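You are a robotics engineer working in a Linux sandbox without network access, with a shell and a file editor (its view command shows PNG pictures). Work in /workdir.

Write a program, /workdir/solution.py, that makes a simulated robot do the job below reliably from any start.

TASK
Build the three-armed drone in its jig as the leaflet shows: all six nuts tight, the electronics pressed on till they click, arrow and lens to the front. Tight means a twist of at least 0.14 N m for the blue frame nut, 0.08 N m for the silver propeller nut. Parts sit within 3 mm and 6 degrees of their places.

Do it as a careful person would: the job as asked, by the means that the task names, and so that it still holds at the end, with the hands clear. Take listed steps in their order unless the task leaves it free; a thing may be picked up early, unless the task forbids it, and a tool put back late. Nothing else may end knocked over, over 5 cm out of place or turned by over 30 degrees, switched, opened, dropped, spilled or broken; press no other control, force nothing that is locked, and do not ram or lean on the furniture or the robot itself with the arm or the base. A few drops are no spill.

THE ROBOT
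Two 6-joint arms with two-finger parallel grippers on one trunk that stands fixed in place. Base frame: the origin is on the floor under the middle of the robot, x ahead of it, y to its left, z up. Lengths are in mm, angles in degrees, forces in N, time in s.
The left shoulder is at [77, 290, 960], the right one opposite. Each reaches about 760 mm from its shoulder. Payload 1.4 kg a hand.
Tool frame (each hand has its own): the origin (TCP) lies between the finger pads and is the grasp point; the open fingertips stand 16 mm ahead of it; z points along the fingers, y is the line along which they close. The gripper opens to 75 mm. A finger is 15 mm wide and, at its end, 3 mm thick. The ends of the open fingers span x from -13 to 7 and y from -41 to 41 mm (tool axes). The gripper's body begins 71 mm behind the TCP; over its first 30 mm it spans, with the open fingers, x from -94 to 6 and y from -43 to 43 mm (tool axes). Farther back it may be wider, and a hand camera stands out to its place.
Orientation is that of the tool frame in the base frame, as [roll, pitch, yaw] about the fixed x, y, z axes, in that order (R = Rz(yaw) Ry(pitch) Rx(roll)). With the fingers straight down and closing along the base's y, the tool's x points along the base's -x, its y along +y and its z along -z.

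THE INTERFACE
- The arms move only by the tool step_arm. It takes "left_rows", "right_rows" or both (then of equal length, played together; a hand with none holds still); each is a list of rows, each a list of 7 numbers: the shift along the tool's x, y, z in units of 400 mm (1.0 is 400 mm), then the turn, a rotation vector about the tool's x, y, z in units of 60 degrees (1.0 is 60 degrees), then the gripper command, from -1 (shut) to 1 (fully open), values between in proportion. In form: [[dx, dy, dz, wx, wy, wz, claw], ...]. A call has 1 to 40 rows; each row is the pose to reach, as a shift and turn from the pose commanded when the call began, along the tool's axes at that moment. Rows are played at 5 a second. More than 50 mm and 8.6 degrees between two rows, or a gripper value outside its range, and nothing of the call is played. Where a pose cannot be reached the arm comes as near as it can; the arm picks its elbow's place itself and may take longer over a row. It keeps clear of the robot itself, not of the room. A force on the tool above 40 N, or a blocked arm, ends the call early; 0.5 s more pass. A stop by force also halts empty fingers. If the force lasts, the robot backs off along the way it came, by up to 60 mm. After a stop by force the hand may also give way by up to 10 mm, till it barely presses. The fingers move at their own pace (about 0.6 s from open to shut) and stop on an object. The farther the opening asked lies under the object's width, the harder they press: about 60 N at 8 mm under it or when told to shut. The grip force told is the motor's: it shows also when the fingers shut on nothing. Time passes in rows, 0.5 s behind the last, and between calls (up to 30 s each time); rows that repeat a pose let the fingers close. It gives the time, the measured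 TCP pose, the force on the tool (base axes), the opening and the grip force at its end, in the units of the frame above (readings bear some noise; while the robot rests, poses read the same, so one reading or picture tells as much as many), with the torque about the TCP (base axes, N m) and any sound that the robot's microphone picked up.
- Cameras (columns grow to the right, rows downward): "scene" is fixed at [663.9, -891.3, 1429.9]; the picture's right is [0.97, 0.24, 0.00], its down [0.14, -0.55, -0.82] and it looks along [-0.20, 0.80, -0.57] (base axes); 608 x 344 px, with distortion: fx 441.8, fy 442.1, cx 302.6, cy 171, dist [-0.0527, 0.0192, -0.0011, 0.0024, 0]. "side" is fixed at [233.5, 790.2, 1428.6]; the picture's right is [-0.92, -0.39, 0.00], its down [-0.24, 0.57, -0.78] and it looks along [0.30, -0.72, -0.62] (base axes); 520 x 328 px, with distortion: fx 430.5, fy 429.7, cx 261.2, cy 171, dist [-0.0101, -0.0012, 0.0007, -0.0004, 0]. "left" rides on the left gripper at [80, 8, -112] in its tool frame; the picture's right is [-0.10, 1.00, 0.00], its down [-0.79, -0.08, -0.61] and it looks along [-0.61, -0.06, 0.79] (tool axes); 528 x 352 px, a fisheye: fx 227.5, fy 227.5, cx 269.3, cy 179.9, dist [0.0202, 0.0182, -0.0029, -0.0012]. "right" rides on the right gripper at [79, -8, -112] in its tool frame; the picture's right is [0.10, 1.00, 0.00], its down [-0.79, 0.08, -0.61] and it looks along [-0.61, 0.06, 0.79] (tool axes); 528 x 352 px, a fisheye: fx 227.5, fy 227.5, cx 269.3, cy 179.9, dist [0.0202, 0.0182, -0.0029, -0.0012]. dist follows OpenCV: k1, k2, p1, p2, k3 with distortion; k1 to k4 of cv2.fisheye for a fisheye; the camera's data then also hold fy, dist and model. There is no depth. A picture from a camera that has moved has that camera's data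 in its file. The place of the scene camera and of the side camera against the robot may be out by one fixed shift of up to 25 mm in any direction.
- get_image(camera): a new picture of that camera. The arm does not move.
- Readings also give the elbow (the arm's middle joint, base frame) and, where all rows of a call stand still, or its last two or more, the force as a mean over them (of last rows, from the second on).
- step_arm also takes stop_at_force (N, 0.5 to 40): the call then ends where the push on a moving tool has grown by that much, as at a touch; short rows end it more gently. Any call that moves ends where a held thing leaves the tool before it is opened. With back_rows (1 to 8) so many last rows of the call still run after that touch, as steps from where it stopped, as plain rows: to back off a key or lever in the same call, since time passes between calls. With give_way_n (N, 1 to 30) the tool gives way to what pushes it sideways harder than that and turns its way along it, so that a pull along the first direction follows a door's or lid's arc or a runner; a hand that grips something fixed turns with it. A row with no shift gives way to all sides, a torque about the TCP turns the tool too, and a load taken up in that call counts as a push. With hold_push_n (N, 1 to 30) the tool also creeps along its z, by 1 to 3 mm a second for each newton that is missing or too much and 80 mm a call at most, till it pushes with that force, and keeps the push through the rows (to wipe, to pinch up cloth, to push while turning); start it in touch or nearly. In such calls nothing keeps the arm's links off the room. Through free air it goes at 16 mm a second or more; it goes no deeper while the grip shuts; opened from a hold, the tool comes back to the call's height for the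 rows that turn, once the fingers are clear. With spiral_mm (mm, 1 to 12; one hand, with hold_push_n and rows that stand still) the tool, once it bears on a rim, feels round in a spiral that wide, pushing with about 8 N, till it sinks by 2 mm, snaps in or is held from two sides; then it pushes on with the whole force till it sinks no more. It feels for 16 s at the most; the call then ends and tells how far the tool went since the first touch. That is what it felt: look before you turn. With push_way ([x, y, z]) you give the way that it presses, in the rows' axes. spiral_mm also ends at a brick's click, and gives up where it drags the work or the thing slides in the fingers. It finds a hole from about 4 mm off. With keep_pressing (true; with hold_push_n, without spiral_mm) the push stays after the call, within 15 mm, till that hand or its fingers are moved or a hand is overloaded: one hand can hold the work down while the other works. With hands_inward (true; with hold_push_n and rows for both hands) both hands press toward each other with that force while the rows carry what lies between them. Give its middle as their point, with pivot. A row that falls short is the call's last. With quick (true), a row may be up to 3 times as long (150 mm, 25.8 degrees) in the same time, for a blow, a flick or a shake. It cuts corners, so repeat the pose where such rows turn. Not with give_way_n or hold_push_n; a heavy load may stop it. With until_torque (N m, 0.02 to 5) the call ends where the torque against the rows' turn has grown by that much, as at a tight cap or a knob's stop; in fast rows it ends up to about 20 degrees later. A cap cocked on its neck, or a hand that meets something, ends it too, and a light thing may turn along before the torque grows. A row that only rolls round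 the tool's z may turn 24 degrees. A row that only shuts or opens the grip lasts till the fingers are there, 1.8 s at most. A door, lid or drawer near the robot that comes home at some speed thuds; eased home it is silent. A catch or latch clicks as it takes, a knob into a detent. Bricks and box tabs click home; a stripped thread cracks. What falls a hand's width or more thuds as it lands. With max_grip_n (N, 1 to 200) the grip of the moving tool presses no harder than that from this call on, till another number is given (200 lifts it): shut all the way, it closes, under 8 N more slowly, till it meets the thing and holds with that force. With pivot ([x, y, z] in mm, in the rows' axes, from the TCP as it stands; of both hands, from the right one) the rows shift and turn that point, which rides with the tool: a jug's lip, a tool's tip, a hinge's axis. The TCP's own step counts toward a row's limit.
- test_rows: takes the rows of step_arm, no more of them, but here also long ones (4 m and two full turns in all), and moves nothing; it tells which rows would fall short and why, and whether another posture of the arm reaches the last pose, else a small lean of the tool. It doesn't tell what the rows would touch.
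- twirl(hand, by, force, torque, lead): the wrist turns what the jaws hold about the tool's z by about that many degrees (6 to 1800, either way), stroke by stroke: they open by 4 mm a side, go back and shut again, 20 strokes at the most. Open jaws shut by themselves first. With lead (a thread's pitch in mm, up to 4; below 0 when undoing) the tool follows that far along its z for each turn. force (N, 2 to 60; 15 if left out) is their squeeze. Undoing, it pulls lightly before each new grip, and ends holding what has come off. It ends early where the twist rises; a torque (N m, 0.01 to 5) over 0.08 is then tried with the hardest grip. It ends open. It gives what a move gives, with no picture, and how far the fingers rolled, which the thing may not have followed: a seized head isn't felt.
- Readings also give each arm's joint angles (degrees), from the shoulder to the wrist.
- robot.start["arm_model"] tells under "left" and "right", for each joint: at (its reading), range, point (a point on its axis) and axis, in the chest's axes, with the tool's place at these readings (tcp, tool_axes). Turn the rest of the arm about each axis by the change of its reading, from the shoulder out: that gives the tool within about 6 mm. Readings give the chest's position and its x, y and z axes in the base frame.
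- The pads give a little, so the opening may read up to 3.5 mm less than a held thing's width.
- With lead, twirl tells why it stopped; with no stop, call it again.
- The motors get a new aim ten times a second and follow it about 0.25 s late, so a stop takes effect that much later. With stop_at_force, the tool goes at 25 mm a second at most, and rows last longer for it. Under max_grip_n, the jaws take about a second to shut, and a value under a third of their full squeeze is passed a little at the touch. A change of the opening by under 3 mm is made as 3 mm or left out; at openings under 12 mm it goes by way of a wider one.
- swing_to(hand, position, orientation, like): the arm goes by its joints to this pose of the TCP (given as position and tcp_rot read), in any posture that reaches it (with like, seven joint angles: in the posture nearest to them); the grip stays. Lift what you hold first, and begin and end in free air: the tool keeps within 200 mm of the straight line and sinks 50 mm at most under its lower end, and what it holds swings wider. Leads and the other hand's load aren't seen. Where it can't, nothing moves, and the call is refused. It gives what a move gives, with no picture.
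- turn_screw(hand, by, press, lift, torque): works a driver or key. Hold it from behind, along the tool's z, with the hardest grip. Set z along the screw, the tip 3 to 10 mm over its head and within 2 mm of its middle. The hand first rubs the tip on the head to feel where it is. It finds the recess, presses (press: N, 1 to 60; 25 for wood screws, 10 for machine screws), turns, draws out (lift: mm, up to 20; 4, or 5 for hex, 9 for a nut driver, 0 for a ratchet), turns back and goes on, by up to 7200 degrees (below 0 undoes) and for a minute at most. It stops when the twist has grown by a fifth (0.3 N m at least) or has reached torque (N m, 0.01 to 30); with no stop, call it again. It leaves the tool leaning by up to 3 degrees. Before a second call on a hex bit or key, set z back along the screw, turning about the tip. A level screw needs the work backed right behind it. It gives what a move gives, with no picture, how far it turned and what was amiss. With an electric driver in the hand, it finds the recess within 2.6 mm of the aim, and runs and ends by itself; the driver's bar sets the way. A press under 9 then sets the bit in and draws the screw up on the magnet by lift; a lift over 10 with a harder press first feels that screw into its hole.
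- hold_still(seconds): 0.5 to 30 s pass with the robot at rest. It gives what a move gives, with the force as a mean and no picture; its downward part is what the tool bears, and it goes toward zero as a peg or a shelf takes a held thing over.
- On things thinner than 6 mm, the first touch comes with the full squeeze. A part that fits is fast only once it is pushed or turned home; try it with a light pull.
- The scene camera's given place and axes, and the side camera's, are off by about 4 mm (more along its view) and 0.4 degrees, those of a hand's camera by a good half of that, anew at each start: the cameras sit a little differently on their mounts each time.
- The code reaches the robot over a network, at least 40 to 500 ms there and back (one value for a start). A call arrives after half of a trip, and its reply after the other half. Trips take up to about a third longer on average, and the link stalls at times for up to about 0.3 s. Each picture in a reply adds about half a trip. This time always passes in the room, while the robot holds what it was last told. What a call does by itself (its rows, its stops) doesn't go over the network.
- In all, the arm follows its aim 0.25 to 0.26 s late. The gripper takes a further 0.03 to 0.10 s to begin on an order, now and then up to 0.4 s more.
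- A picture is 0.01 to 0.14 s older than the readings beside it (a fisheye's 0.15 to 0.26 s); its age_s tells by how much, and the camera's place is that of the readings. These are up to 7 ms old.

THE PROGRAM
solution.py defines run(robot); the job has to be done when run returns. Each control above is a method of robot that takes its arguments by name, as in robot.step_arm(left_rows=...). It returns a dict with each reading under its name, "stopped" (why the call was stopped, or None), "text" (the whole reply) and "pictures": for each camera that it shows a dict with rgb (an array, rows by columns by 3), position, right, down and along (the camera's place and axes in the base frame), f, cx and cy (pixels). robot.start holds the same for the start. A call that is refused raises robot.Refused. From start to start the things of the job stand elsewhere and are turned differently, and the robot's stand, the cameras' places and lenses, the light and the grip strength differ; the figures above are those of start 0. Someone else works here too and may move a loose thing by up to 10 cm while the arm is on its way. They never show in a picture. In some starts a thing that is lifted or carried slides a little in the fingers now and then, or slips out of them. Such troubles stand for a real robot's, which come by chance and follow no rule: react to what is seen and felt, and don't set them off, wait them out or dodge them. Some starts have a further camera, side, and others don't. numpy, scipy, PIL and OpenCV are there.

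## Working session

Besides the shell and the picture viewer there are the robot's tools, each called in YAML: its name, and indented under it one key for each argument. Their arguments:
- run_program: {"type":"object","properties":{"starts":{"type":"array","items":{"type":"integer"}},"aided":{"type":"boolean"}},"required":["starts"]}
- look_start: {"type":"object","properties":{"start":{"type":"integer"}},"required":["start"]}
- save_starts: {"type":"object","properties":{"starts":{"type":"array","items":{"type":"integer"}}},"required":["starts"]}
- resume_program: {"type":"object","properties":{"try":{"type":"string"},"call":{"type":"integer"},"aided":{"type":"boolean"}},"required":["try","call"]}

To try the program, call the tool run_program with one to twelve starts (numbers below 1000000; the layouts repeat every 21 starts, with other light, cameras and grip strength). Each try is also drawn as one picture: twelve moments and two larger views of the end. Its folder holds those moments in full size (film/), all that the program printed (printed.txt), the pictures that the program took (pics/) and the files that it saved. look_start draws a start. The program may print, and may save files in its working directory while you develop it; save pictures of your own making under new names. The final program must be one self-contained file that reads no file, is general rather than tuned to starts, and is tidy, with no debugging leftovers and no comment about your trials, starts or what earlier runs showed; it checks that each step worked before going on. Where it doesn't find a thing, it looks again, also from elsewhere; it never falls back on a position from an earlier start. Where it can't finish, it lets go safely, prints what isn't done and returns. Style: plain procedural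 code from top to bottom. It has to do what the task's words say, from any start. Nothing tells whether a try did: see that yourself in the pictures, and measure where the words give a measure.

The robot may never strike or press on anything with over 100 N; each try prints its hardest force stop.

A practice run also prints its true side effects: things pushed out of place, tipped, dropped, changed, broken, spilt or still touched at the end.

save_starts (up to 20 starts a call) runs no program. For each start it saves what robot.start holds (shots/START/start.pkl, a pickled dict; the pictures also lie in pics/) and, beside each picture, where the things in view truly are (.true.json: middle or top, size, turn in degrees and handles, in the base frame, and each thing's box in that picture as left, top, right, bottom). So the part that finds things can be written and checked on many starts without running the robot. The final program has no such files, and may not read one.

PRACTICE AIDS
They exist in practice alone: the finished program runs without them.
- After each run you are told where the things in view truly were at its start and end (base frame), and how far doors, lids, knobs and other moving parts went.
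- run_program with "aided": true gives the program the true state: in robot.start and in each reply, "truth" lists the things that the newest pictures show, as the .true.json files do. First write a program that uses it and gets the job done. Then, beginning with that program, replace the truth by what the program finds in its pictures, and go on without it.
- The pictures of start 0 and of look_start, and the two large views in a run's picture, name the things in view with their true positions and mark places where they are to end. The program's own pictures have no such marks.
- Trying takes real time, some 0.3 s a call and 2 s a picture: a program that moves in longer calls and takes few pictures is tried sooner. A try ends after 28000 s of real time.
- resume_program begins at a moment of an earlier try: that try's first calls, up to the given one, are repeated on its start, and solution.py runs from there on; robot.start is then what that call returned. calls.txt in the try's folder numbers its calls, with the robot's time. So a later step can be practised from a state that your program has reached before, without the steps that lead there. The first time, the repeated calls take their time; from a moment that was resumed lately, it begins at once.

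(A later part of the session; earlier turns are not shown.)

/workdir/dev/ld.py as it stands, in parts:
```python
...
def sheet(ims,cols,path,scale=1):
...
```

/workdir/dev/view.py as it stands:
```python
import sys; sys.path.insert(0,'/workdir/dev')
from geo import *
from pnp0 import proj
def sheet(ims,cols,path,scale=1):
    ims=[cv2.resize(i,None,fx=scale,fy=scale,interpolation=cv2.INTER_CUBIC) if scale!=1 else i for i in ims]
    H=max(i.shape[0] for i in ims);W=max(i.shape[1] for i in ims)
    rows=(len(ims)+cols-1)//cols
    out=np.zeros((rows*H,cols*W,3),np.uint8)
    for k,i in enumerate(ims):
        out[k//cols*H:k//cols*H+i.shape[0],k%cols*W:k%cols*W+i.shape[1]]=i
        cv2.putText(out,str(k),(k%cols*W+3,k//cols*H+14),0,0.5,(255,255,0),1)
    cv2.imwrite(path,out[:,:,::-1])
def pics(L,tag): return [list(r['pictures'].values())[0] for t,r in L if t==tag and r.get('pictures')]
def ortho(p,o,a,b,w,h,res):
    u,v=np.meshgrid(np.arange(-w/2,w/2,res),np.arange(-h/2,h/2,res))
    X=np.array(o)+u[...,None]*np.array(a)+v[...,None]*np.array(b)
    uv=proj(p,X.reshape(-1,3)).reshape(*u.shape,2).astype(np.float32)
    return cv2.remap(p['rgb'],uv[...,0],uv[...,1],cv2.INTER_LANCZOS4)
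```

```bash
cd /workdir && cat src/h_planning.py src/i_handling.py dev/xlib2.py dev/x5.py dev/ld.py dev/xlib.py mk.sh
```

```text
# ---------------------------------------------------------------- room for the hand, ways and grasps

# Where a part may be pinched: point, width, headings of the hand in the part's axes, and a handicap.
ANY, SQUARE, ALONG, ACROSS = range(0, 360, 15), (0, 90, 180, 270), (0, 180), (90, 270)
PINCHES = {
    "arm": [((18, 0, 6), 14, ALONG, 0), ((42, 0, 7), 14, ALONG, 1), ((-10, 0, 6), 14, ALONG, 4), ((60, 0, 6), 14, ALONG, 3),
            ((82, 0, 19), 23.5, ANY, 6)],
    "plate": [((-42, 0, 4), 60, ALONG, 0), ((-30, 0, 4), 60, ALONG, 0), ((38, 0, 3), 60, ALONG, 3), ((-70, 0, 3), 60, ALONG, 5),
              ((62, 0, 3), 60, ALONG, 5), ((38, -19, 22), 4, ANY, 4)],
    "frame nut": [((0, 0, 7), 18, ANY, 0)],
    "battery": [((0, 0, 12), 28, ACROSS, 0), ((0, 0, 12), 54, ALONG, 1), ((0, 14, 12), 28, ACROSS, 3), ((0, -14, 12), 28, ACROSS, 3)],
    "controller": [((0, 0, 10), 34, SQUARE, 0)],
    "camera": [((0, 0, 13), 19, ALONG, 0)],
    "receiver": [((0, 0, 10), 18, ALONG, 0), ((0, 0, 10), 14, ACROSS, 0)],
    "antenna": [((0, 0, 43), 14.6, ANY, 0), ((0, 0, 24), 3.6, ANY, 2)],
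    "GPS": [((0, 0, 13), 25.4, ANY, 0)],
    "propeller": [((0, 0, 5.5), 15, ALONG, 0)],
    "propeller nut": [((0, 0, 7), 16.4, ANY, 0)],
}
SYMMETRY = {"frame nut": 24, "battery": 2, "receiver": 2, "antenna": 24, "GPS": 24, "propeller": 2, "propeller nut": 24}


def skin(form, spacing=3.0):
    """Points on the edges and the upper faces of a shape."""
    if "skin" not in form:
        count = np.ceil(np.linalg.norm(form["b"] - form["a"], axis=1) / spacing).astype(int)
        points = [np.linspace(a, b, n + 1) for a, b, n in zip(form["a"], form["b"], count)]
        low, high = form["a"].min(0), form["a"].max(0)
        floor = np.mgrid[low[0]:high[0]:spacing, low[1]:high[1]:spacing, 0:1].reshape(3, -1).T
        rays = unit(floor - 1e5 * UP)
        far = cast([(form, np.eye(4))], 1e5 * UP, rays)[0]
        points = np.concatenate(points + [1e5 * UP + rays[far < np.inf] * far[far < np.inf, None]])
        form["skin"] = points[np.unique(np.round(points / 1.5), axis=0, return_index=True)[1]]
    return form["skin"]


def obstacles(job, *left_out):
    return np.concatenate([carry(at, skin(form)) for form, at in bodies(job, *left_out)] + [job["clutter"]])


def hand_solids(width, opening):
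    """The half of the hand at positive y, with the room that a finger sweeps between a width and an opening."""
    a, b = width / 2, opening / 2
    waist = rect(-25, 7, a, b + 7.5)
    return [solid(waist, -11, 16, BLACK, rect(-4.5, 7, a, b + 3)), solid(rect(-78, 7, a + 2, b + 36), -71, -11, BLACK, waist),
            solid(rect(-108, 10, -1, max(50, b + 42)), -100, -64, BLACK), solid(rect(-140, -10, -1, 40), -250, -100, BLACK),
            solid(rect(-15, 88, -1, 18), -130, -118, BLACK),
            solid(rect(-11, 11, -1, 26), -22, 2, BLACK, at=pose([80, 0, -112], [0, -37.6, 0]))]


def room(tools, points, width, opening):
    """For each tool pose, how far the hand stays from the points, and its lowest height over the mat."""
    solids, out = hand_solids(width, opening), np.full(len(tools), 15.0)
    corners = np.concatenate([s["v"] for s in solids])
    corners = np.r_[corners, corners * [1, -1, 1]]
    lowest = (tools[:, 2, :3] @ corners.T).min(1) + tools[:, 2, 3]
    for k, tool in enumerate(tools):
        near = points[(points[:, 2] > lowest[k] - 15) & (np.abs(points[:, :2] - tool[:2, 3]).max(1) < 190)]
        local = (near - tool[:3, 3]) @ tool[:3, :3]
        local[:, 1] = np.abs(local[:, 1])
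        for s in solids:
            close = local[np.abs(local - s["middle"]).max(1) < s["radius"] + 8]
            out[k] = (close @ s["normals"].T - s["offsets"]).max(1).min(initial=out[k])
    return out, lowest - MAT_TOP


def grasps(kind):
    """All ways to hold a part: the tool's pose in the part's axes, the width, a merit, and a group of alike ones."""
    form = SHAPES[kind]
    if "grasps" not in form:
        found, period = [], 360 // SYMMETRY.get(kind, 1)
        for k, (point, width, yaws, handicap) in enumerate(PINCHES[kind]):
            for yaw in yaws:
                for pitch in (*range(-180, -50, 15), *range(-50, 30, 10), *range(30, 56, 4), *range(60, 180, 15)):
                    for depth in (2.5, 4.5, 7.5):
                        tool = tool_at(point, yaw, pitch) @ pose([-1.2 - 3 * np.sin(np.radians(pitch)), 0, depth - 16])
                        merit = 0.7 * depth - handicap - 0.06 * abs(pitch - 15)
                        found.append(dict(tool=tool, width=width, merit=merit, group=(k, yaw % period, pitch, depth)))
        form["grasps"] = [g for g in found if room(g["tool"][None], skin(form), g["width"] + 3, g["width"] + 3)[0][0] > 0.4]
    return form["grasps"]


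def rate_grasps(hand, kind, at, points, extra, hover):
    """For each grasp of a part at a pose, how good it is for reach and room; -inf where it will not do."""
    tools = at @ np.array([g["tool"] for g in grasps(kind)])
    reach = np.minimum(ease(hand, tools), ease(hand, raised(tools, hover)))
    level = (np.abs(tools[:, 2, 1]) < 0.3) & (tools[:, 2, 2] < -0.5)
    rating = np.full(len(tools), -np.inf)
    for k in np.flatnonzero((reach > 4) & level):
        width = grasps(kind)[k]["width"]
        free, low = room(np.array([tools[k], raised(tools[k], 12)]), points, width, min(width + extra, 75))
        if free.min() > 0.3 and low[0] > at[2, 3] - MAT_TOP - 20 and low[0] > -2.5:
            rating[k] = 6 * np.log(min(free.min(), 6) / 6 + 0.1) + 4 * np.log(min(reach[k], 30) / 30) + 2 * min(low[0] - 1.5, 0)
    return rating


def height_map(job):
    """The greatest height within about 14 mm of each place of a 4 mm grid."""
    heights, points = np.full((300, 400), MAT_TOP, np.float32), obstacles(job)
    np.maximum.at(heights, map_cells(points), points[:, 2])
    return cv2.dilate(heights, cv2.getStructuringElement(cv2.MORPH_ELLIPSE, (9, 9)))


def map_cells(points):
    return tuple(np.clip((points[..., k] + shift) / 4, 0, last).astype(int) for k, shift, last in ((0, 100, 299), (1, 800, 399)))


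def within_reach(hand, at):
    inward = unit((SHOULDER[hand] - at[:3, 3]) * [1, 1, 0])
    return next((a for a in (pose(inward * d) @ at for d in range(0, 120, 3)) if ease(hand, a) > 3), at)


def travel(job, hand, goal, opening=None):
    """Takes a hand up, over everything that is known, and down to a pose."""
    start, part, heights = wish(job, hand), job[hand]["held"], height_map(job)
    solids = hand_solids(0, max(job[hand]["width"], opening or 0))
    hull = np.concatenate([np.linspace(s["v"][a], s["v"][b], 7) for s in solids for a, b in s["edges"][:, :2]])
    hull = np.concatenate([hull, hull * [1, -1, 1]] + ([carry(part["grip"], skin(SHAPES[part["kind"]])[::3])] if part else []))
    for level in np.arange(min(start[2, 3], goal[2, 3]), 1000, 10):
        ends = [within_reach(hand, raised(at, max(level - at[2, 3], 0))) for at in (start, goal)]
        a, b = (joints_for(hand, at)[0] for at in ends)
        count = int(max(np.linalg.norm(gap(*ends)[:3]) / 28, np.linalg.norm(gap(*ends)[3:]) / 6, np.abs(b - a).max() / 6)) + 2
        way = [tool_for(hand, q) for q in np.linspace(a, b, count)]
        points = np.array([carry(at, hull) for at in way])
        if (points[..., 2] - heights[map_cells(points)]).min() > 10:
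            break
    rise = line(start, ends[0], 12) + [ends[0]] if np.linalg.norm(gap(start, ends[0])[:3]) > 3 else []
    if rise and opening is not None:
        move(job, hand, rise)
        rise = []
    fall = [ends[1]] + line(ends[1], goal, 12) if np.linalg.norm(gap(goal, ends[1])[:3]) > 3 else []
    return move(job, hand, rise + way[1:] + fall + [goal], opening)


def park(job, hand):
    side = np.sign(SHOULDER[hand][1])
    home = tool_at([290, 420 * side, 960], 25 * side, 15)
    if np.linalg.norm(gap(home, wish(job, hand))[:3]) > 30:
        travel(job, hand, home)


def other(hand):
    return HANDS[hand == "left"]

# ---------------------------------------------------------------- taking and putting parts

def goal_of(job, base, place, yaw=0):
    return (job["jig"] if base is None else base["at"]) @ pose(place, [0, 0, yaw])


def pair_grasps(kind, take, put):
    """The best two alike grasps from two ratings: (rating, grasp to take with, grasp to put with)."""
    best = {}
    for side, rating in enumerate((take, put)):
        for k in np.flatnonzero(rating > -np.inf):
            entry = best.setdefault(grasps(kind)[k]["group"], [(-np.inf, 0), (-np.inf, 0)])
            entry[side] = max(entry[side], (rating[k], k))
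    rating, a, b = max(((a[0] + b[0] + grasps(kind)[a[1]]["merit"], a[1], b[1]) for a, b in best.values()), default=(-np.inf, 0, 0))
    return rating, grasps(kind)[a], grasps(kind)[b]


def refit(job, part, views, slack, span=0):
    """Corrects a standing part's pose from views. Tells what share of its edges is where it should be."""
    form, others = SHAPES[part["kind"]], bodies(job, part, near=part["at"][:3, 3]) + carried(job, views[-1])
    start = slide(views[-1], form, part["at"], span, others) if span else part["at"]
    at, share, _ = fit(views, form, start, slack, others, (5, 3, 2, 1.5) if span else (3, 2, 1.5),
                       carry(part["at"], form["middle"].mean(0)), part["at"])
    if share > 0.4:
        part["at"] = at
    return share


def refit_held(job, view, part):
    form, at = SHAPES[part["kind"]], view["tool"] @ part["grip"]
    found, share, _ = fit([view], form, at, [0.5, 0.3, 0.5, 0.5, 1, 0.5], bodies(job, near=at[:3, 3]), (4, 3, 2, 1.5),
                          carry(view["tool"], [1, 0, 11]), axes=view["tool"][:3, :3])
    say("held", gap(inverse(view["tool"]) @ found, part["grip"]), share)  #DBG
    part["grip"] = inverse(view["tool"]) @ found
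    return share


def descend(job, hand, at, height=16.0, **options):
    """Comes down slowly onto a pose from above, so that the joints' friction always acts the same way."""
    top = raised(at, height)
    return move(job, hand, line(wish(job, hand), top, 12) + [top] + line(top, at, 2.5) + [at], **options)


def take(job, hand, part, grasp):
    kind, width, arm = part["kind"], grasp["width"], job[hand]
    park(job, other(hand))
    travel(job, hand, raised(part["at"] @ grasp["tool"], 40), min(width + 14, 75))
    views = [observe(job, hand)]
    say("take", kind, hand, grasp["group"], refit(job, part, views, [6, 6, 1.5, 1, 1, 5], 14), gap(part["at"], np.eye(4)))  #DBG
    trim = pose([0, 0, -3])
    for height in (14, 0, 0, 0):
        goal = raised(part["at"] @ grasp["tool"], height)
        descend(job, hand, trim @ goal)
        views = [views[0], observe(job, hand)]
        share = refit(job, part, views[1:], [2, 2, 0.7, 0.5, 0.5, 2])
        miss = gap(raised(part["at"] @ grasp["tool"], height), views[1]["tool"])
        say("  miss", miss, share, views[1]["anchored"])  #DBG
        if height == 0 and np.abs(miss[:3]).max() < 1.3:
            break
        trim = pose(gap(wish(job, hand), views[1]["tool"])[:3])
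    seen = inverse(views[1]["tool"]) @ part["at"] @ grasp["tool"]
    set_opening(job, hand, 0, max_grip_n=200)
    part.update(state="held", grip=pose(seen[:3, 3] * [1, 0, 1], turn_of(seen) * [0, 1, 0]) @ inverse(grasp["tool"]))
    arm["held"] = part
    say("  width", arm["width"])  #DBG
    slide_to(job, hand, raised(wish(job, hand), 25), 5)
    return True


def misfit(job, hand, part, seat):
    """Shift and turn that would bring the held part to its seat, as the hand's camera shows both."""
    view = observe(job, hand)
    if seat["base"] is not None:
        say("base", refit(job, seat["base"], [view], [0.5, 0.5, 0.3, 0.3, 0.3, 0.5]), gap(inverse(job["jig"]) @ seat["base"]["at"], np.eye(4)))  #DBG
    refit_held(job, view, part)
    at = view["tool"] @ part["grip"]
    miss = gap(goal_of(job, seat["base"], seat["place"], seat["yaw"]), at)
    if SYMMETRY.get(part["kind"], 1) > 2:
        miss[3:] = np.degrees(np.cross(at[:3, 2], goal_of(job, seat["base"], seat["place"])[:3, 2]))
    say("  misfit", miss, view["anchored"])  #DBG
    return miss, at[:3, 3]


def line_up(job, hand, part, seat, height):
    """Holds the part at a height right over its seat. Gives the height that it has."""
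    travel(job, hand, raised(goal_of(job, seat["base"], seat["place"], seat["yaw"]) @ inverse(part["grip"]), height + 18))
    descend(job, hand, raised(wish(job, hand), -18), 18)
    for attempt in range(5):
        miss, place = misfit(job, hand, part, seat)
        if attempt == 4 or (np.hypot(*miss[:2]) < 0.6 + 0.15 * attempt and np.abs(miss[3:]).max() < 1 and abs(miss[2] + height) < 3):
            return -miss[2]
        descend(job, hand, about(place, miss[:3] + height * UP, miss[3:]) @ wish(job, hand))


def circling(at, radii):
    return [pose([r * np.cos(k), r * np.sin(k), 0]) @ at for k, r in enumerate(radii)]


def let_go(job, hand, part, state):
    arm = job[hand]
    part.update(state=state, at=true_pose(job, hand) @ part["grip"])
    set_opening(job, hand, min(arm["width"] + 8, 75))
    arm["held"] = None
    slide_to(job, hand, raised(true_pose(job, hand), 35), 5)

import pickle, time, json
np.set_printoptions(suppress=True,precision=2,linewidth=200)
def say(*a): print(*[round(float(x),2) if isinstance(x,(float,np.floating)) else x for x in a],flush=True)
NAMES={'motor arm':('arm',0,(31.65,0,22)),'orange propeller':('propeller',0,(0,0,4)),'upper frame plate':('plate',90,(-7,0,18)),'blue frame nut':('frame nut',0,(0,0,6)),'silver propeller nut':('propeller nut',0,(0,0,9.4)),'flight controller':('controller',90,(0,0,7)),'flight battery':('battery',90,(0,0,9)),'nose camera':('camera',90,(-4.7,0,10.3))}
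def truth_parts(truth):
    out=[]
    for t in truth:
        if t['name'] not in NAMES: continue
        k,dy,c=NAMES[t['name']]; out.append(dict(kind=k,state='loose',at=pose(t['centre'],[0,0,t['yaw']+dy])@pose(-np.array(c))))
    return out
def dev_start(robot,jig,extra):
    job=dict(robot=robot,heard='',jig=jig,clutter=np.zeros((0,3)),parts=truth_parts(robot.start['truth'])+[dict(kind=k,state='loose',at=a) for k,a in extra])
    for h in HANDS: job[h]=dict(opening=75.,held=None,offsets=OFFSETS.astype(float),doubt=np.diag(OFFSETS_SPREAD**2))
    take_readings(job,robot.start)
    for h in HANDS:
        job[h]['aim']=job[h]['read']; job[h]['mount']=find_mount(job,h,robot.start['pictures'][h])
    for h in HANDS:
        park(job,other(h)); s=np.sign(SHOULDER[h][1])
        for T in (tool_at([450,70*s,880],-20*s,20),tool_at([420,150*s,870],70*s,0),tool_at([470,90*s,870],-90*s,-10),tool_at([600,20*s,880],-25*s,42)):
            travel(job,h,T); v=snap(job,h); r=sight_jig(job,v,True)
            if r:
                a=job[h]; rates=rates_of(lambda x:true_pose(job,h,offsets=x),a['offsets']); g=a['doubt']@rates.T@np.linalg.inv(rates@a['doubt']@rates.T+r[1]+joint_play(job,v))
                say(h,gap(r[0],v['tool'])); a.update(offsets=a['offsets']+g@gap(r[0],v['tool']),doubt=a['doubt']-g@rates@a['doubt'])
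    return job
def dump(job,name):
    pickle.dump({k:v for k,v in job.items() if k not in('robot','views')},open(name+'.pkl','wb')); say('DUMP',name,'t',job['robot'].get_image(camera='scene').get('t'))
def restore(robot,path):
    job=pickle.load(open(path,'rb')); job['robot']=robot; return job
def of(job,kind,state='loose'): return [p for p in job['parts'] if p['kind']==kind and p['state']==state]
def plan(job,part,seat):
    pts=obstacles(job,part); goal=goal_of(job,seat['base'],seat['place'],seat['yaw']); c=[]
    for h in HANDS: c.append((h,*pair_grasps(part['kind'],rate_grasps(h,part['kind'],part['at'],pts,14,25),rate_grasps(h,part['kind'],goal,pts,8,35))))
    return max(c,key=lambda c:c[1])
def fetch(job,parts,seat):
    (h,rating,a,b),part=max(((plan(job,p,seat),p) for p in parts),key=lambda c:c[0][1]); say('PLAN',part['kind'],h,rating,a['group'])
    assert rating>-1e9
    take(job,h,part,a); part['grip']=part['grip']@a['tool']@inverse(b['tool']); return h,part
def state(job,h,tag): say(tag,'lag',gap(job[h]['read'],job[h]['aim']),'F',job[h]['force'],'T',job[h]['torque'],'w',job[h]['width'])
def heard(job):
    l=[x for x in job['heard'].split('\n') if x and not x.startswith(('left','right','chest','t:'))]; job['heard']=''
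    if l: say('HEARD',l)
def insert(job,h,part,seat,entry,push=8):
    height=line_up(job,h,part,seat,entry+5); top=wish(job,h); z0=true_pose(job,h)[2,3]-height
    H=lambda:true_pose(job,h)[2,3]-z0
    slide_to(job,h,raised(top,entry-height-5),2,1); say('touch',H(),job[h]['force'])
    for r in (2,3,4,5):
        if H()<entry-2.5: break
        at=wish(job,h); move(job,h,circling(at,[r/2,r,r,r,r,r,r,r,r/2,0])); say('circle',r,H(),job[h]['force'])
    slide_to(job,h,raised(top,-height-push),2.5,1); say('down',H(),job[h]['force'])
    for r in (2,3):
        at=wish(job,h); move(job,h,circling(at,[r/2,r,r,r,r,r,r,r,r/2,0])); say('circle',r,H(),job[h]['force'])
    misfit(job,h,part,seat); heard(job); return H
def run(robot):
    job=dev_start(robot,pose([476,26,742]),[('receiver',pose([687.9,138.6,742])),('GPS',pose([687.1,-40.7,742])),('antenna',pose([594.4,-56.3,742]))])
    dump(job,'cal')
    for (x,y),yaw in zip(STUDS,(90,-90,0)):
        seat=dict(base=None,place=(x,y,30),yaw=yaw)
        try: h,part=fetch(job,of(job,'arm'),seat)
        except AssertionError: continue
        insert(job,h,part,seat,25.5,5); let_go(job,h,part,'fitted')
        say(refit(job,part,[observe(job,h)],[2,2,2,2,2,2]),gap(part['at'],goal_of(job,None,seat['place'],yaw)))
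        dump(job,'arm%d'%yaw)
import glob,sys,pickle,json
sys.path.insert(0,'/workdir/dev')
for _f in sorted(glob.glob('/workdir/src/*.py')):
    exec(compile(open(_f).read(),_f,'exec'))
def sheet(ims,cols,path,scale=1):
    ims=[np.clip(i,0,255).astype(np.uint8) for i in ims]
    ims=[cv2.resize(i,None,fx=scale,fy=scale,interpolation=cv2.INTER_CUBIC) if scale!=1 else i for i in ims]
    H=max(i.shape[0] for i in ims);W=max(i.shape[1] for i in ims)
    rows=(len(ims)+cols-1)//cols
    out=np.zeros((rows*H,cols*W,3),np.uint8)
    for k,i in enumerate(ims):
        out[k//cols*H:k//cols*H+i.shape[0],k%cols*W:k%cols*W+i.shape[1]]=i
        cv2.putText(out,str(k),(k%cols*W+3,k//cols*H+14),0,0.5,(255,255,0),1)
    cv2.imwrite(path,out[:,:,::-1])
def overlay(view,bodies,centre=None,size=(200,150),z=3,others=(),gain=1.0):
    c=view['c'] if centre is None else project(view,np.array(centre,float))
    o=c-np.array(size)/2
    M=np.array([[z,0,-o[0]*z],[0,z,-o[1]*z]],float)
    im=np.clip(cv2.warpAffine(view['rgb']*gain,M,(int(size[0]*z),int(size[1]*z)),flags=cv2.INTER_CUBIC),0,255).astype(np.uint8).copy()
    for k,(f,a) in enumerate(bodies):
        e=outline(view,f,a,list(others)+[b for j,b in enumerate(bodies) if j!=k],spacing=max(1.0,4/z),most=3000)
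        for p in e['pixels']:
            q=(p-o)*z
            if 0<=q[0]<im.shape[1]-1 and 0<=q[1]<im.shape[0]-1: im[int(round(q[1])),int(round(q[0]))]=(0,255,0)
    return im
def orthov(view,at,w,h,res):
    u,v=np.meshgrid(np.arange(-w/2,w/2,res),np.arange(h/2,-h/2,-res))
    X=carry(at,np.stack([u,v,0*u],-1))
    return cv2.remap(view['rgb'],np.float32(project(view,X)),None,cv2.INTER_CUBIC)

import pickle, time
np.set_printoptions(suppress=True,precision=2,linewidth=200)
S={}; LOG=[]
def read_pose(r,h):
    T=np.eye(4); T[:3,:3]=Rotation.from_euler('xyz',r[h+'_tcp_rot'],degrees=True).as_matrix(); T[:3,3]=r[h+'_position']; return T
def note(tag,r):
    S['last']=r
    for h in HANDS:
        if h+'_position' in r: S[h]['read']=read_pose(r,h); S[h]['r']=r
    LOG.append((tag,{k:v for k,v in r.items() if k!='pictures'},{h:S[h]['aim'] for h in HANDS}))
def init(robot):
    S['robot']=robot
    for h in HANDS: S[h]=dict(aim=read_pose(robot.start,h),claw=1.0,x=np.zeros(9),obs=[],M=np.eye(4))
    note('start',robot.start)
def play(h,P,claw=None,tag='play',**kw):
    c=S[h]; c['claw']=c['claw'] if claw is None else claw
    while P:
        part,P=P[:40],P[40:]
        rows=[]
        for a in part:
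            d=inverse(c['aim'])@a; rows.append([float(x) for x in (*d[:3,3]/400,*turn_of(d)/60,c['claw'])])
        r=S['robot'].step_arm(**{h+'_rows':rows},**kw); c['aim']=part[-1]; note(tag,r)
        if r['stopped'] or any('out of reach' in k for k in r):
            c['aim']=c['read']; break
    return r
def line(a,b,step=45,turn=8):
    d=b[:3,3]-a[:3,3]; w=turn_of(b@inverse(a)); n=int(max(np.linalg.norm(d)/step,np.linalg.norm(w)/turn))+1
    return [about(a[:3,3],d*k/n,w*k/n)@a for k in range(1,n+1)]
def go(h,b,step=45,hold=0,turn=8,**kw): return play(h,line(S[h]['aim'],b,step,turn)+[b]*hold,**kw)
def jgo(h,b,hold=1,**kw):
    q0,q1=joints_for(h,S[h]['aim'])[0],joints_for(h,b)[0]
    n=int(max(np.linalg.norm(b[:3,3]-S[h]['aim'][:3,3])/35,np.abs(q1-q0).sum()/8))+1
    return play(h,[tool_for(h,q0+(q1-q0)*k/n) for k in range(1,n+1)]+[b]*hold,**kw)
def claw(h,w,**kw): return play(h,[S[h]['aim']]*3,claw=w/37.5-1,**kw)
def look(h,tag='pic'):
    r=S['robot'].get_image(camera=h); v=make_view(r['pictures'][h]); v.update(hand=h,read=v['at'].copy(),tool=S[h]['read'])
    S['truth']=r.get('truth')
    LOG.append((tag,dict(S[h]['r'],pictures=r['pictures'],truth=r.get('truth')),{h:S[h]['aim'] for h in HANDS})); return v
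def save(): pickle.dump(LOG,open('log.pkl','wb'))
def diff(a,b): return np.r_[a[:3,3]-b[:3,3],turn_of(a@inverse(b))]
def show(h,tag,r):
    print(tag,'t',r['t'],'e',diff(S[h]['read'],S[h]['aim']),'F',r[h+'_ft_force'],'T',r[h+'_wrist_torque'],'w',r[h+'_gripper_width'],r[h+'_grasp_force'],r['stopped'] or '')
def locate(v,form,at,wide=True,others=()):
    a=slide(v,form,at,32,others,rolls=(-5,-2.5,0,2.5,5)) if wide else at
    return fit([v],form,a,[10,10,10,4,4,4],others,reaches=(8,6,4,3,2,1.5) if wide else (4,3,2,1.5),prior=at)
PRI=np.array([0,0,0,0,0,0,0.7,-0.4,0.5]); SIG=np.array([1.5,1.5,1.5,2.5,2.5,2,.7,.7,.7])
def bend(q,x):
    a=np.radians; g4=np.sin(a(q[1]+q[2]+q[3]))*200; g3=np.sin(a(q[1]+q[2]-14))*252+g4; g2=np.sin(a(q[1]))*264+g3
    return x[:6]+np.array([0,x[6]*g2/400,x[7]*g3/400,x[8]*g4/200,0,0])
def true_of(h,T,x=None):
    q=joints_for(h,T)[0]; return tool_for(h,q+bend(q,S[h]['x'] if x is None else x))@inverse(tool_for(h,q))@T
def aim_of(h,T):
    q=joints_for(h,T)[0]; d=bend(q,S[h]['x']); d=bend(q-d,S[h]['x']); return tool_for(h,q-d)
def mount(h):
    v=make_view(S['robot'].start['pictures'][h]); v['at']=inverse(read_pose(S['robot'].start,h))@v['at']; F=finger_shape(75)
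    a,sh,_=fit([v],F,slide(v,F,np.eye(4),8),[2,2,3,.25,.25,.25],reaches=(4,3,2,1.5),pivot=v['at'][:3,3],prior=np.eye(4),axes=v['at'][:3,:3])
    S[h]['mount']=inverse(a)@v['at']; print(h,'mount',diff(a,np.eye(4)),sh)
def see(h,tag='pic'):
    v=look(h,tag); v['tool']=true_of(h,S[h]['read']); v['at']=v['tool']@S[h]['mount']; v['near']=[(finger_shape(S[h]['r'][h+'_gripper_width']),v['tool'])]; return v
def anchor(h,v,form,J,wide=False,others=()):
    a,sh,cov=locate(v,form,J,wide,others); M=J@inverse(a)
    v['at']=M@v['at']; v['tool']=M@v['tool']; v['near']=[(f,M@a) for f,a in v['near']]
    if sh>0.45:
        from scipy.optimize import least_squares
        S[h]['obs'].append((S[h]['read'],v['tool']))
        def res(x): return np.concatenate([diff(true_of(h,r,x),t)*[1,1,1,3,3,3] for r,t in S[h]['obs'][-25:]]+[(x-PRI)/SIG])
        S[h]['x']=least_squares(res,S[h]['x'],loss='soft_l1').x
    return sh,diff(v['tool'],inverse(M)@v['tool'])
DEAD=np.array([.12,.4,.4,.4,.08,.2])
def nudge(h,target_read,tries=5,tol=0.5,verbose=False):
    for k in range(tries):
        e=diff(target_read,S[h]['read'])
        if verbose: print('   nudge',e)
        if np.linalg.norm(e[:2])<tol and abs(e[2])<1.5 and np.abs(e[3:]).max()<0.5: break
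        qt,qr,qa=(joints_for(h,t)[0] for t in (target_read,S[h]['read'],S[h]['aim']))
        c=tool_for(h,qa+(qt-qr)); go(h,c,hold=1)
    return diff(target_read,S[h]['read'])
def shake(h,T,amps=(1.6,-1.45,1.3,-1.15,1.0,-.85,.7,-.5,.25,0),rep=1,**kw):
    q=joints_for(h,T)[0]
    return play(h,[tool_for(h,q+a*DEAD*np.array([1,1,-1,1,1,1])) for a in amps for _ in range(rep)],**kw)
#!/bin/bash
cd /workdir; cat src/[a-i]*.py dev/xlib2.py "$@" > solution.py
```

View /workdir/start0/pics/000_scene.png

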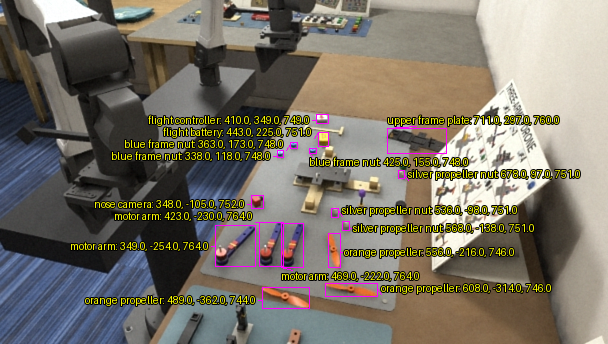

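```bash
cd /workdir && ls runs/010_start0 runs/010_start0/pics | head -80; cat runs/010_start0/printed.txt | head -80; tail -5 runs/010_start0/calls.txt; cat dev/layouts.py; ls pics
```

```text
runs/010_start0:
arm90.pkl
cal.pkl
calls.txt
film
film.png
pics
printed.txt
solution.py

runs/010_start0/pics:
000_left.json
000_left.png
000_right.json
000_right.png
000_scene.json
000_scene.png
000_side.json
000_side.png
003_left.json
003_left.png
006_left.json
006_left.png
009_left.json
009_left.png
011_left.json
011_left.png
015_right.json
015_right.png
018_right.json
018_right.png
021_right.json
021_right.png
023_right.json
023_right.png
024_scene.json
024_scene.png
027_right.json
027_right.png
029_right.json
029_right.png
032_right.json
032_right.png
034_right.json
034_right.png
037_right.json
037_right.png
044_right.json
044_right.png
047_right.json
047_right.png
049_right.json
049_right.png
052_right.json
052_right.png
054_right.json
054_right.png
062_right.json
062_right.png
065_right.json
065_right.png
066_scene.json
066_scene.png
070_right.json
070_right.png
073_right.json
073_right.png
075_right.json
075_right.png
077_right.json
077_right.png
080_right.json
080_right.png
left [ 1.76  0.9   4.48  2.81 -2.2  -0.68]
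left [-0.63 -1.29 -0.06 -0.41 -0.05 -0.24]
left [2.08 0.37 0.56 0.28 0.02 0.3 ]
left [-0.43 -1.8  -0.17  0.53 -0.17 -0.28]
right [-0.1   1.87  4.45  0.22 -1.36 -0.84]
right [ 0.73  0.35 -0.42 -0.06  0.02 -0.05]
right [ 0.19  1.44  1.48 -0.99 -0.34 -0.49]
right [ 0.06  0.26 -1.35 -0.53  0.06  0.47]
DUMP cal t None
PLAN arm right -6.78 (1, 0, 38, 4.5)
take arm right (1, 0, 38, 4.5) 0.73 [ 424.3  -199.03  742.17    1.31   -2.42  -88.18]
  miss [ 0.48  0.11  0.81 -0.51 -1.22  0.02] 0.74 False
  miss [-1.81 -0.96 -0.27 -0.34 -0.89 -0.11] 0.7 False
  miss [ 2.15  0.06 -0.41 -0.5  -1.41  0.12] 0.64 False
  miss [-0.7  -0.03  0.06  0.18 -0.91  0.34] 0.68 False
  width 12.9
held [ 0.25  0.62 -0.37 -0.58  0.41  0.6 ] 0.63
  misfit [ -1.07   4.4  -31.58   0.94  -0.85   0.52] True
held [ 0.11  0.11 -0.19 -0.78  0.31  0.49] 0.68
  misfit [  0.98  -0.28 -29.38   0.61  -0.84  -0.32] True
held [-0.03  0.16  0.22 -0.65  0.    0.56] 0.69
  misfit [  2.08  -0.73 -27.55   0.26  -1.26  -0.11] True
held [ 0.21 -0.13 -0.71 -0.26  0.27 -0.2 ] 0.66
  misfit [ -0.8   -1.25 -37.04  -0.51   0.08  -0.49] True
held [-0.09  0.03  0.09  0.03 -0.14  0.06] 0.7
  misfit [ -0.9    0.17 -31.77  -0.21   0.29  -0.11] True
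touch 23.33 [1.1 0.6 2.4]
circle 2 22.69 [0.2 1.3 2.1]
down 1.72 [ 1.1 -0.6 -0.2]
circle 2 1.13 [0.8 1.1 0.6]
circle 3 1.22 [0.  0.6 2.7]
held [-0.42  0.17  0.08 -0.31 -0.36  0.66] 0.64
  misfit [-9.81 -6.22 -1.   -2.06  1.09  0.12] True
0.2 [ 9.12  6.18  0.82  2.02 -1.23 -0.32]
DUMP arm90 t None
PLAN arm right 2.63 (1, 180, 10, 4.5)
take arm right (1, 180, 10, 4.5) 0.71 [ 358.41 -224.97  741.08   -0.83    0.12 -104.97]
  miss [-1.36 -0.91  1.38  0.02  0.22 -0.17] 0.7 False
  miss [ 1.87  0.41  0.43  0.13 -0.13 -0.11] 0.6 False
  miss [-2.08  0.61  0.59  0.04 -0.46 -0.25] 0.64 False
  miss [ 1.29 -0.13 -1.39  0.19  0.69 -0.14] 0.61 False
  width 12.5
Traceback (most recent call last):
  File "solution.py", line 893, in run
    try: h,part=fetch(job,of(job,'arm'),seat)
                ~~~~~^^^^^^^^^^^^^^^^^^^^^^^^
  File "solution.py", line 872, in fetch
    take(job,h,part,a); part['grip']=part['grip']@a['tool']@inverse(b['tool']); return h,part
    ~~~~^^^^^^^^^^^^^^
  File "solution.py", line 796, in take
    slide_to(job, hand, raised(wish(job, hand), 25), 5)
    ~~~~~~~~^^^^^^^^^^^^^^^^^^^^^^^^^^^^^^^^^^^^^^^^^^^
  File "solution.py", line 511, in slide_to
    return move(job, hand, line(wish(job, hand), at, step) + [at] * rest, **options)
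  File "solution.py", line 500, in move
    reply = job["robot"].step_arm(**{hand + "_rows": rows}, **options)
Refused: row 1 steps farther than a row can; nothing moved
61 148.4 s step_arm
62 148.5 s get_image
63 151.3 s step_arm
64 151.4 s get_image
65 152.8 s step_arm
import sys; sys.path.insert(0,'dev')
from view import *
from scipy.optimize import least_squares
def fixed(s,c):
    st=pickle.load(open(f'shots/{s}/start.pkl','rb'))
    p=dict(st['pictures'][c]); T=json.load(open(f'shots/{s}/pics/000_{c}.true.json'))['things']
    T=[t for t in T if 'box' in t and max(t['size'])<60]
    X=np.array([t['centre'] for t in T]); uv=np.array([[(t['box'][0]+t['box'][2])/2,(t['box'][1]+t['box'][3])/2] for t in T])
    R0=np.array([p['right'],p['down'],p['along']])
    f=lambda x:np.r_[(proj(p,X,R0@Rot.from_rotvec(x[:3],degrees=True).as_matrix().T,p['position']+x[3:])-uv).ravel(),x[3:]/30]
    x=least_squares(f,np.zeros(6),loss='soft_l1').x
    p['right'],p['down'],p['along']=R0@Rot.from_rotvec(x[:3],degrees=True).as_matrix().T; p['position']=p['position']+x[3:]
    return p
if __name__=='__main__':
  ims=[]
  for s in range(20):
    ps=[fixed(s,c) for c in ('scene','side')]
    p=min(ps,key=lambda p:p['along'][2]+0.0004*np.linalg.norm(p['position']-[500,0,750]))
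    im=ortho(p,[500,0,750],[0,-1,0],[-1,0,0],1200,800,1.25).copy()
    for sg in (1,-1):
        for r,col in ((530,(0,255,0)),(620,(255,255,0)),(690,(255,0,0))):
            cv2.circle(im,(int((600-300*sg)/1.25),int((900-60)/1.25)),int(r/1.25),col,1)
    cv2.putText(im,str(s),(30,40),0,1.2,(255,255,255),2)
    ims.append(im)
  for k in range(5): sheet(ims[k*4:k*4+4],2,f'/tmp/l{k}.png')
  for s in range(20):
    T=json.load(open(f'shots/{s}/pics/000_scene.true.json'))['things']
    d=[(round(min(np.hypot(t['centre'][0]-60,t['centre'][1]-300*g) for g in (1,-1))),t['name'].split()[0]) for t in T]
    print(s,[x for x in sorted(d)[::-1] if x[0]>600])
```

View /workdir/start0/pics/000_side.png

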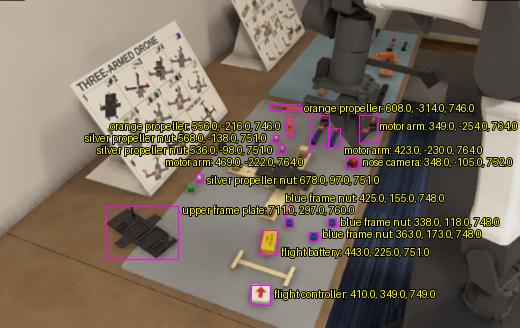

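```bash
cd /workdir && python3 dev/layouts.py 2>&1 | tail -22
```

```text
0 [(651, 'upper'), (650, 'silver')]
1 [(676, 'silver')]
2 [(660, 'orange'), (623, 'flight')]
3 [(696, 'flight'), (628, 'flight')]
4 [(683, 'orange'), (617, 'flight'), (613, 'orange')]
5 [(696, 'orange'), (651, 'silver'), (643, 'flight'), (615, 'orange')]
6 [(689, 'orange'), (676, 'orange'), (601, 'silver')]
7 [(643, 'silver')]
8 [(688, 'orange'), (625, 'orange')]
9 [(689, 'orange'), (657, 'flight')]
10 [(672, 'orange'), (642, 'nose')]
11 [(690, 'flight'), (623, 'orange'), (618, 'orange'), (613, 'silver')]
12 [(657, 'silver'), (611, 'silver'), (604, 'orange')]
13 [(689, 'flight'), (641, 'orange'), (616, 'silver')]
14 [(687, 'nose'), (654, 'orange'), (641, 'silver'), (623, 'flight'), (619, 'silver'), (604, 'flight')]
15 [(682, 'silver'), (663, 'orange'), (602, 'flight')]
16 [(688, 'silver'), (676, 'flight')]
17 [(745, 'orange'), (698, 'orange'), (652, 'silver')]
18 [(744, 'orange'), (677, 'orange')]
19 [(680, 'silver'), (655, 'silver'), (611, 'orange')]
```

View /tmp/l4.png

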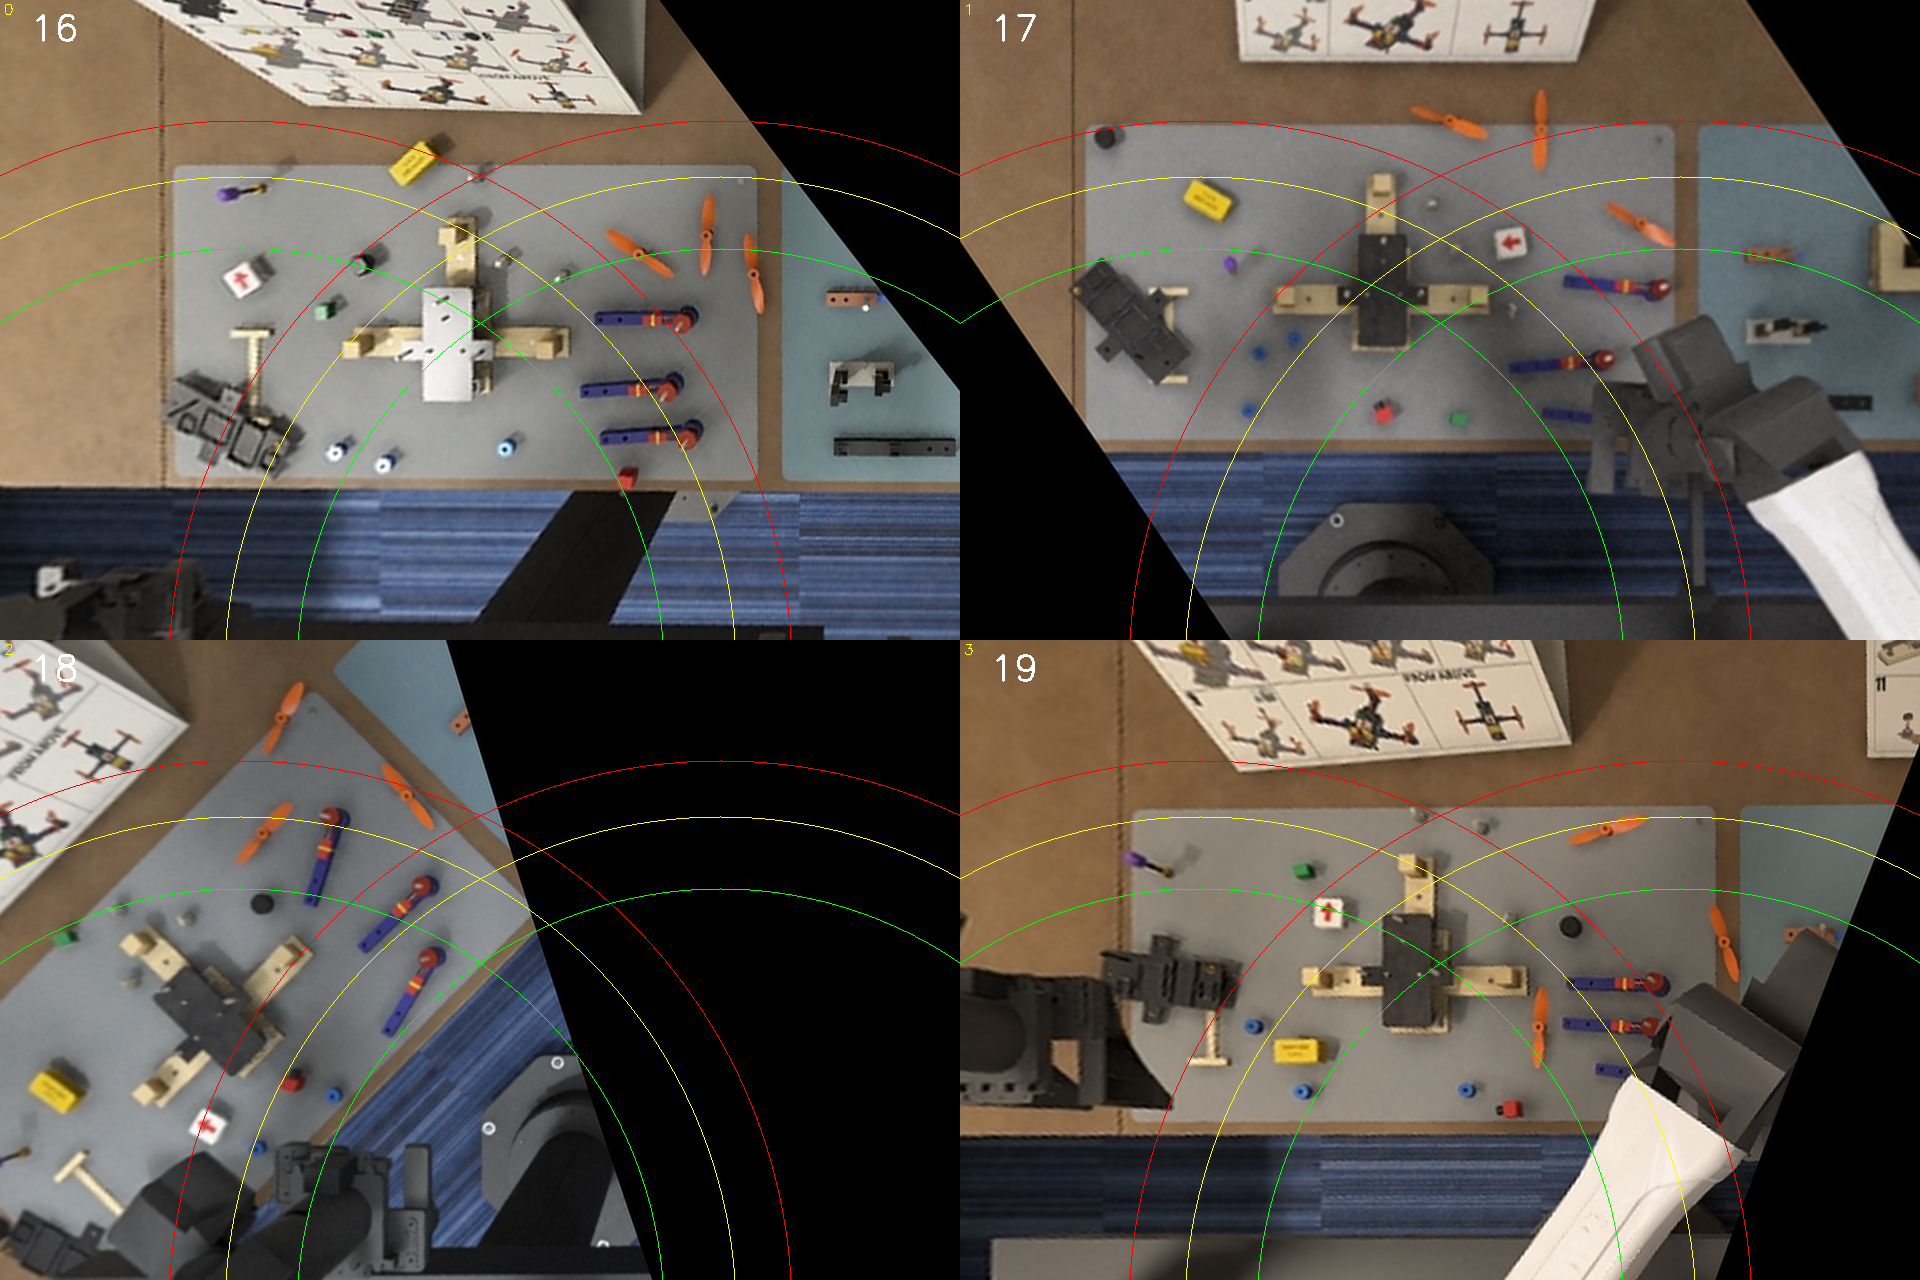

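```bash
cd /workdir && python3 -c "
exec(open('dev/ld.py').read())
ims=[cv2.imread('runs/010_start0/pics/%s.png'%n)[:,:,::-1] for n in ('003_left','009_left','054_right','062_right')]
sheet(ims,2,'/tmp/a.png',1.6)"
```

```text
(no output)
```

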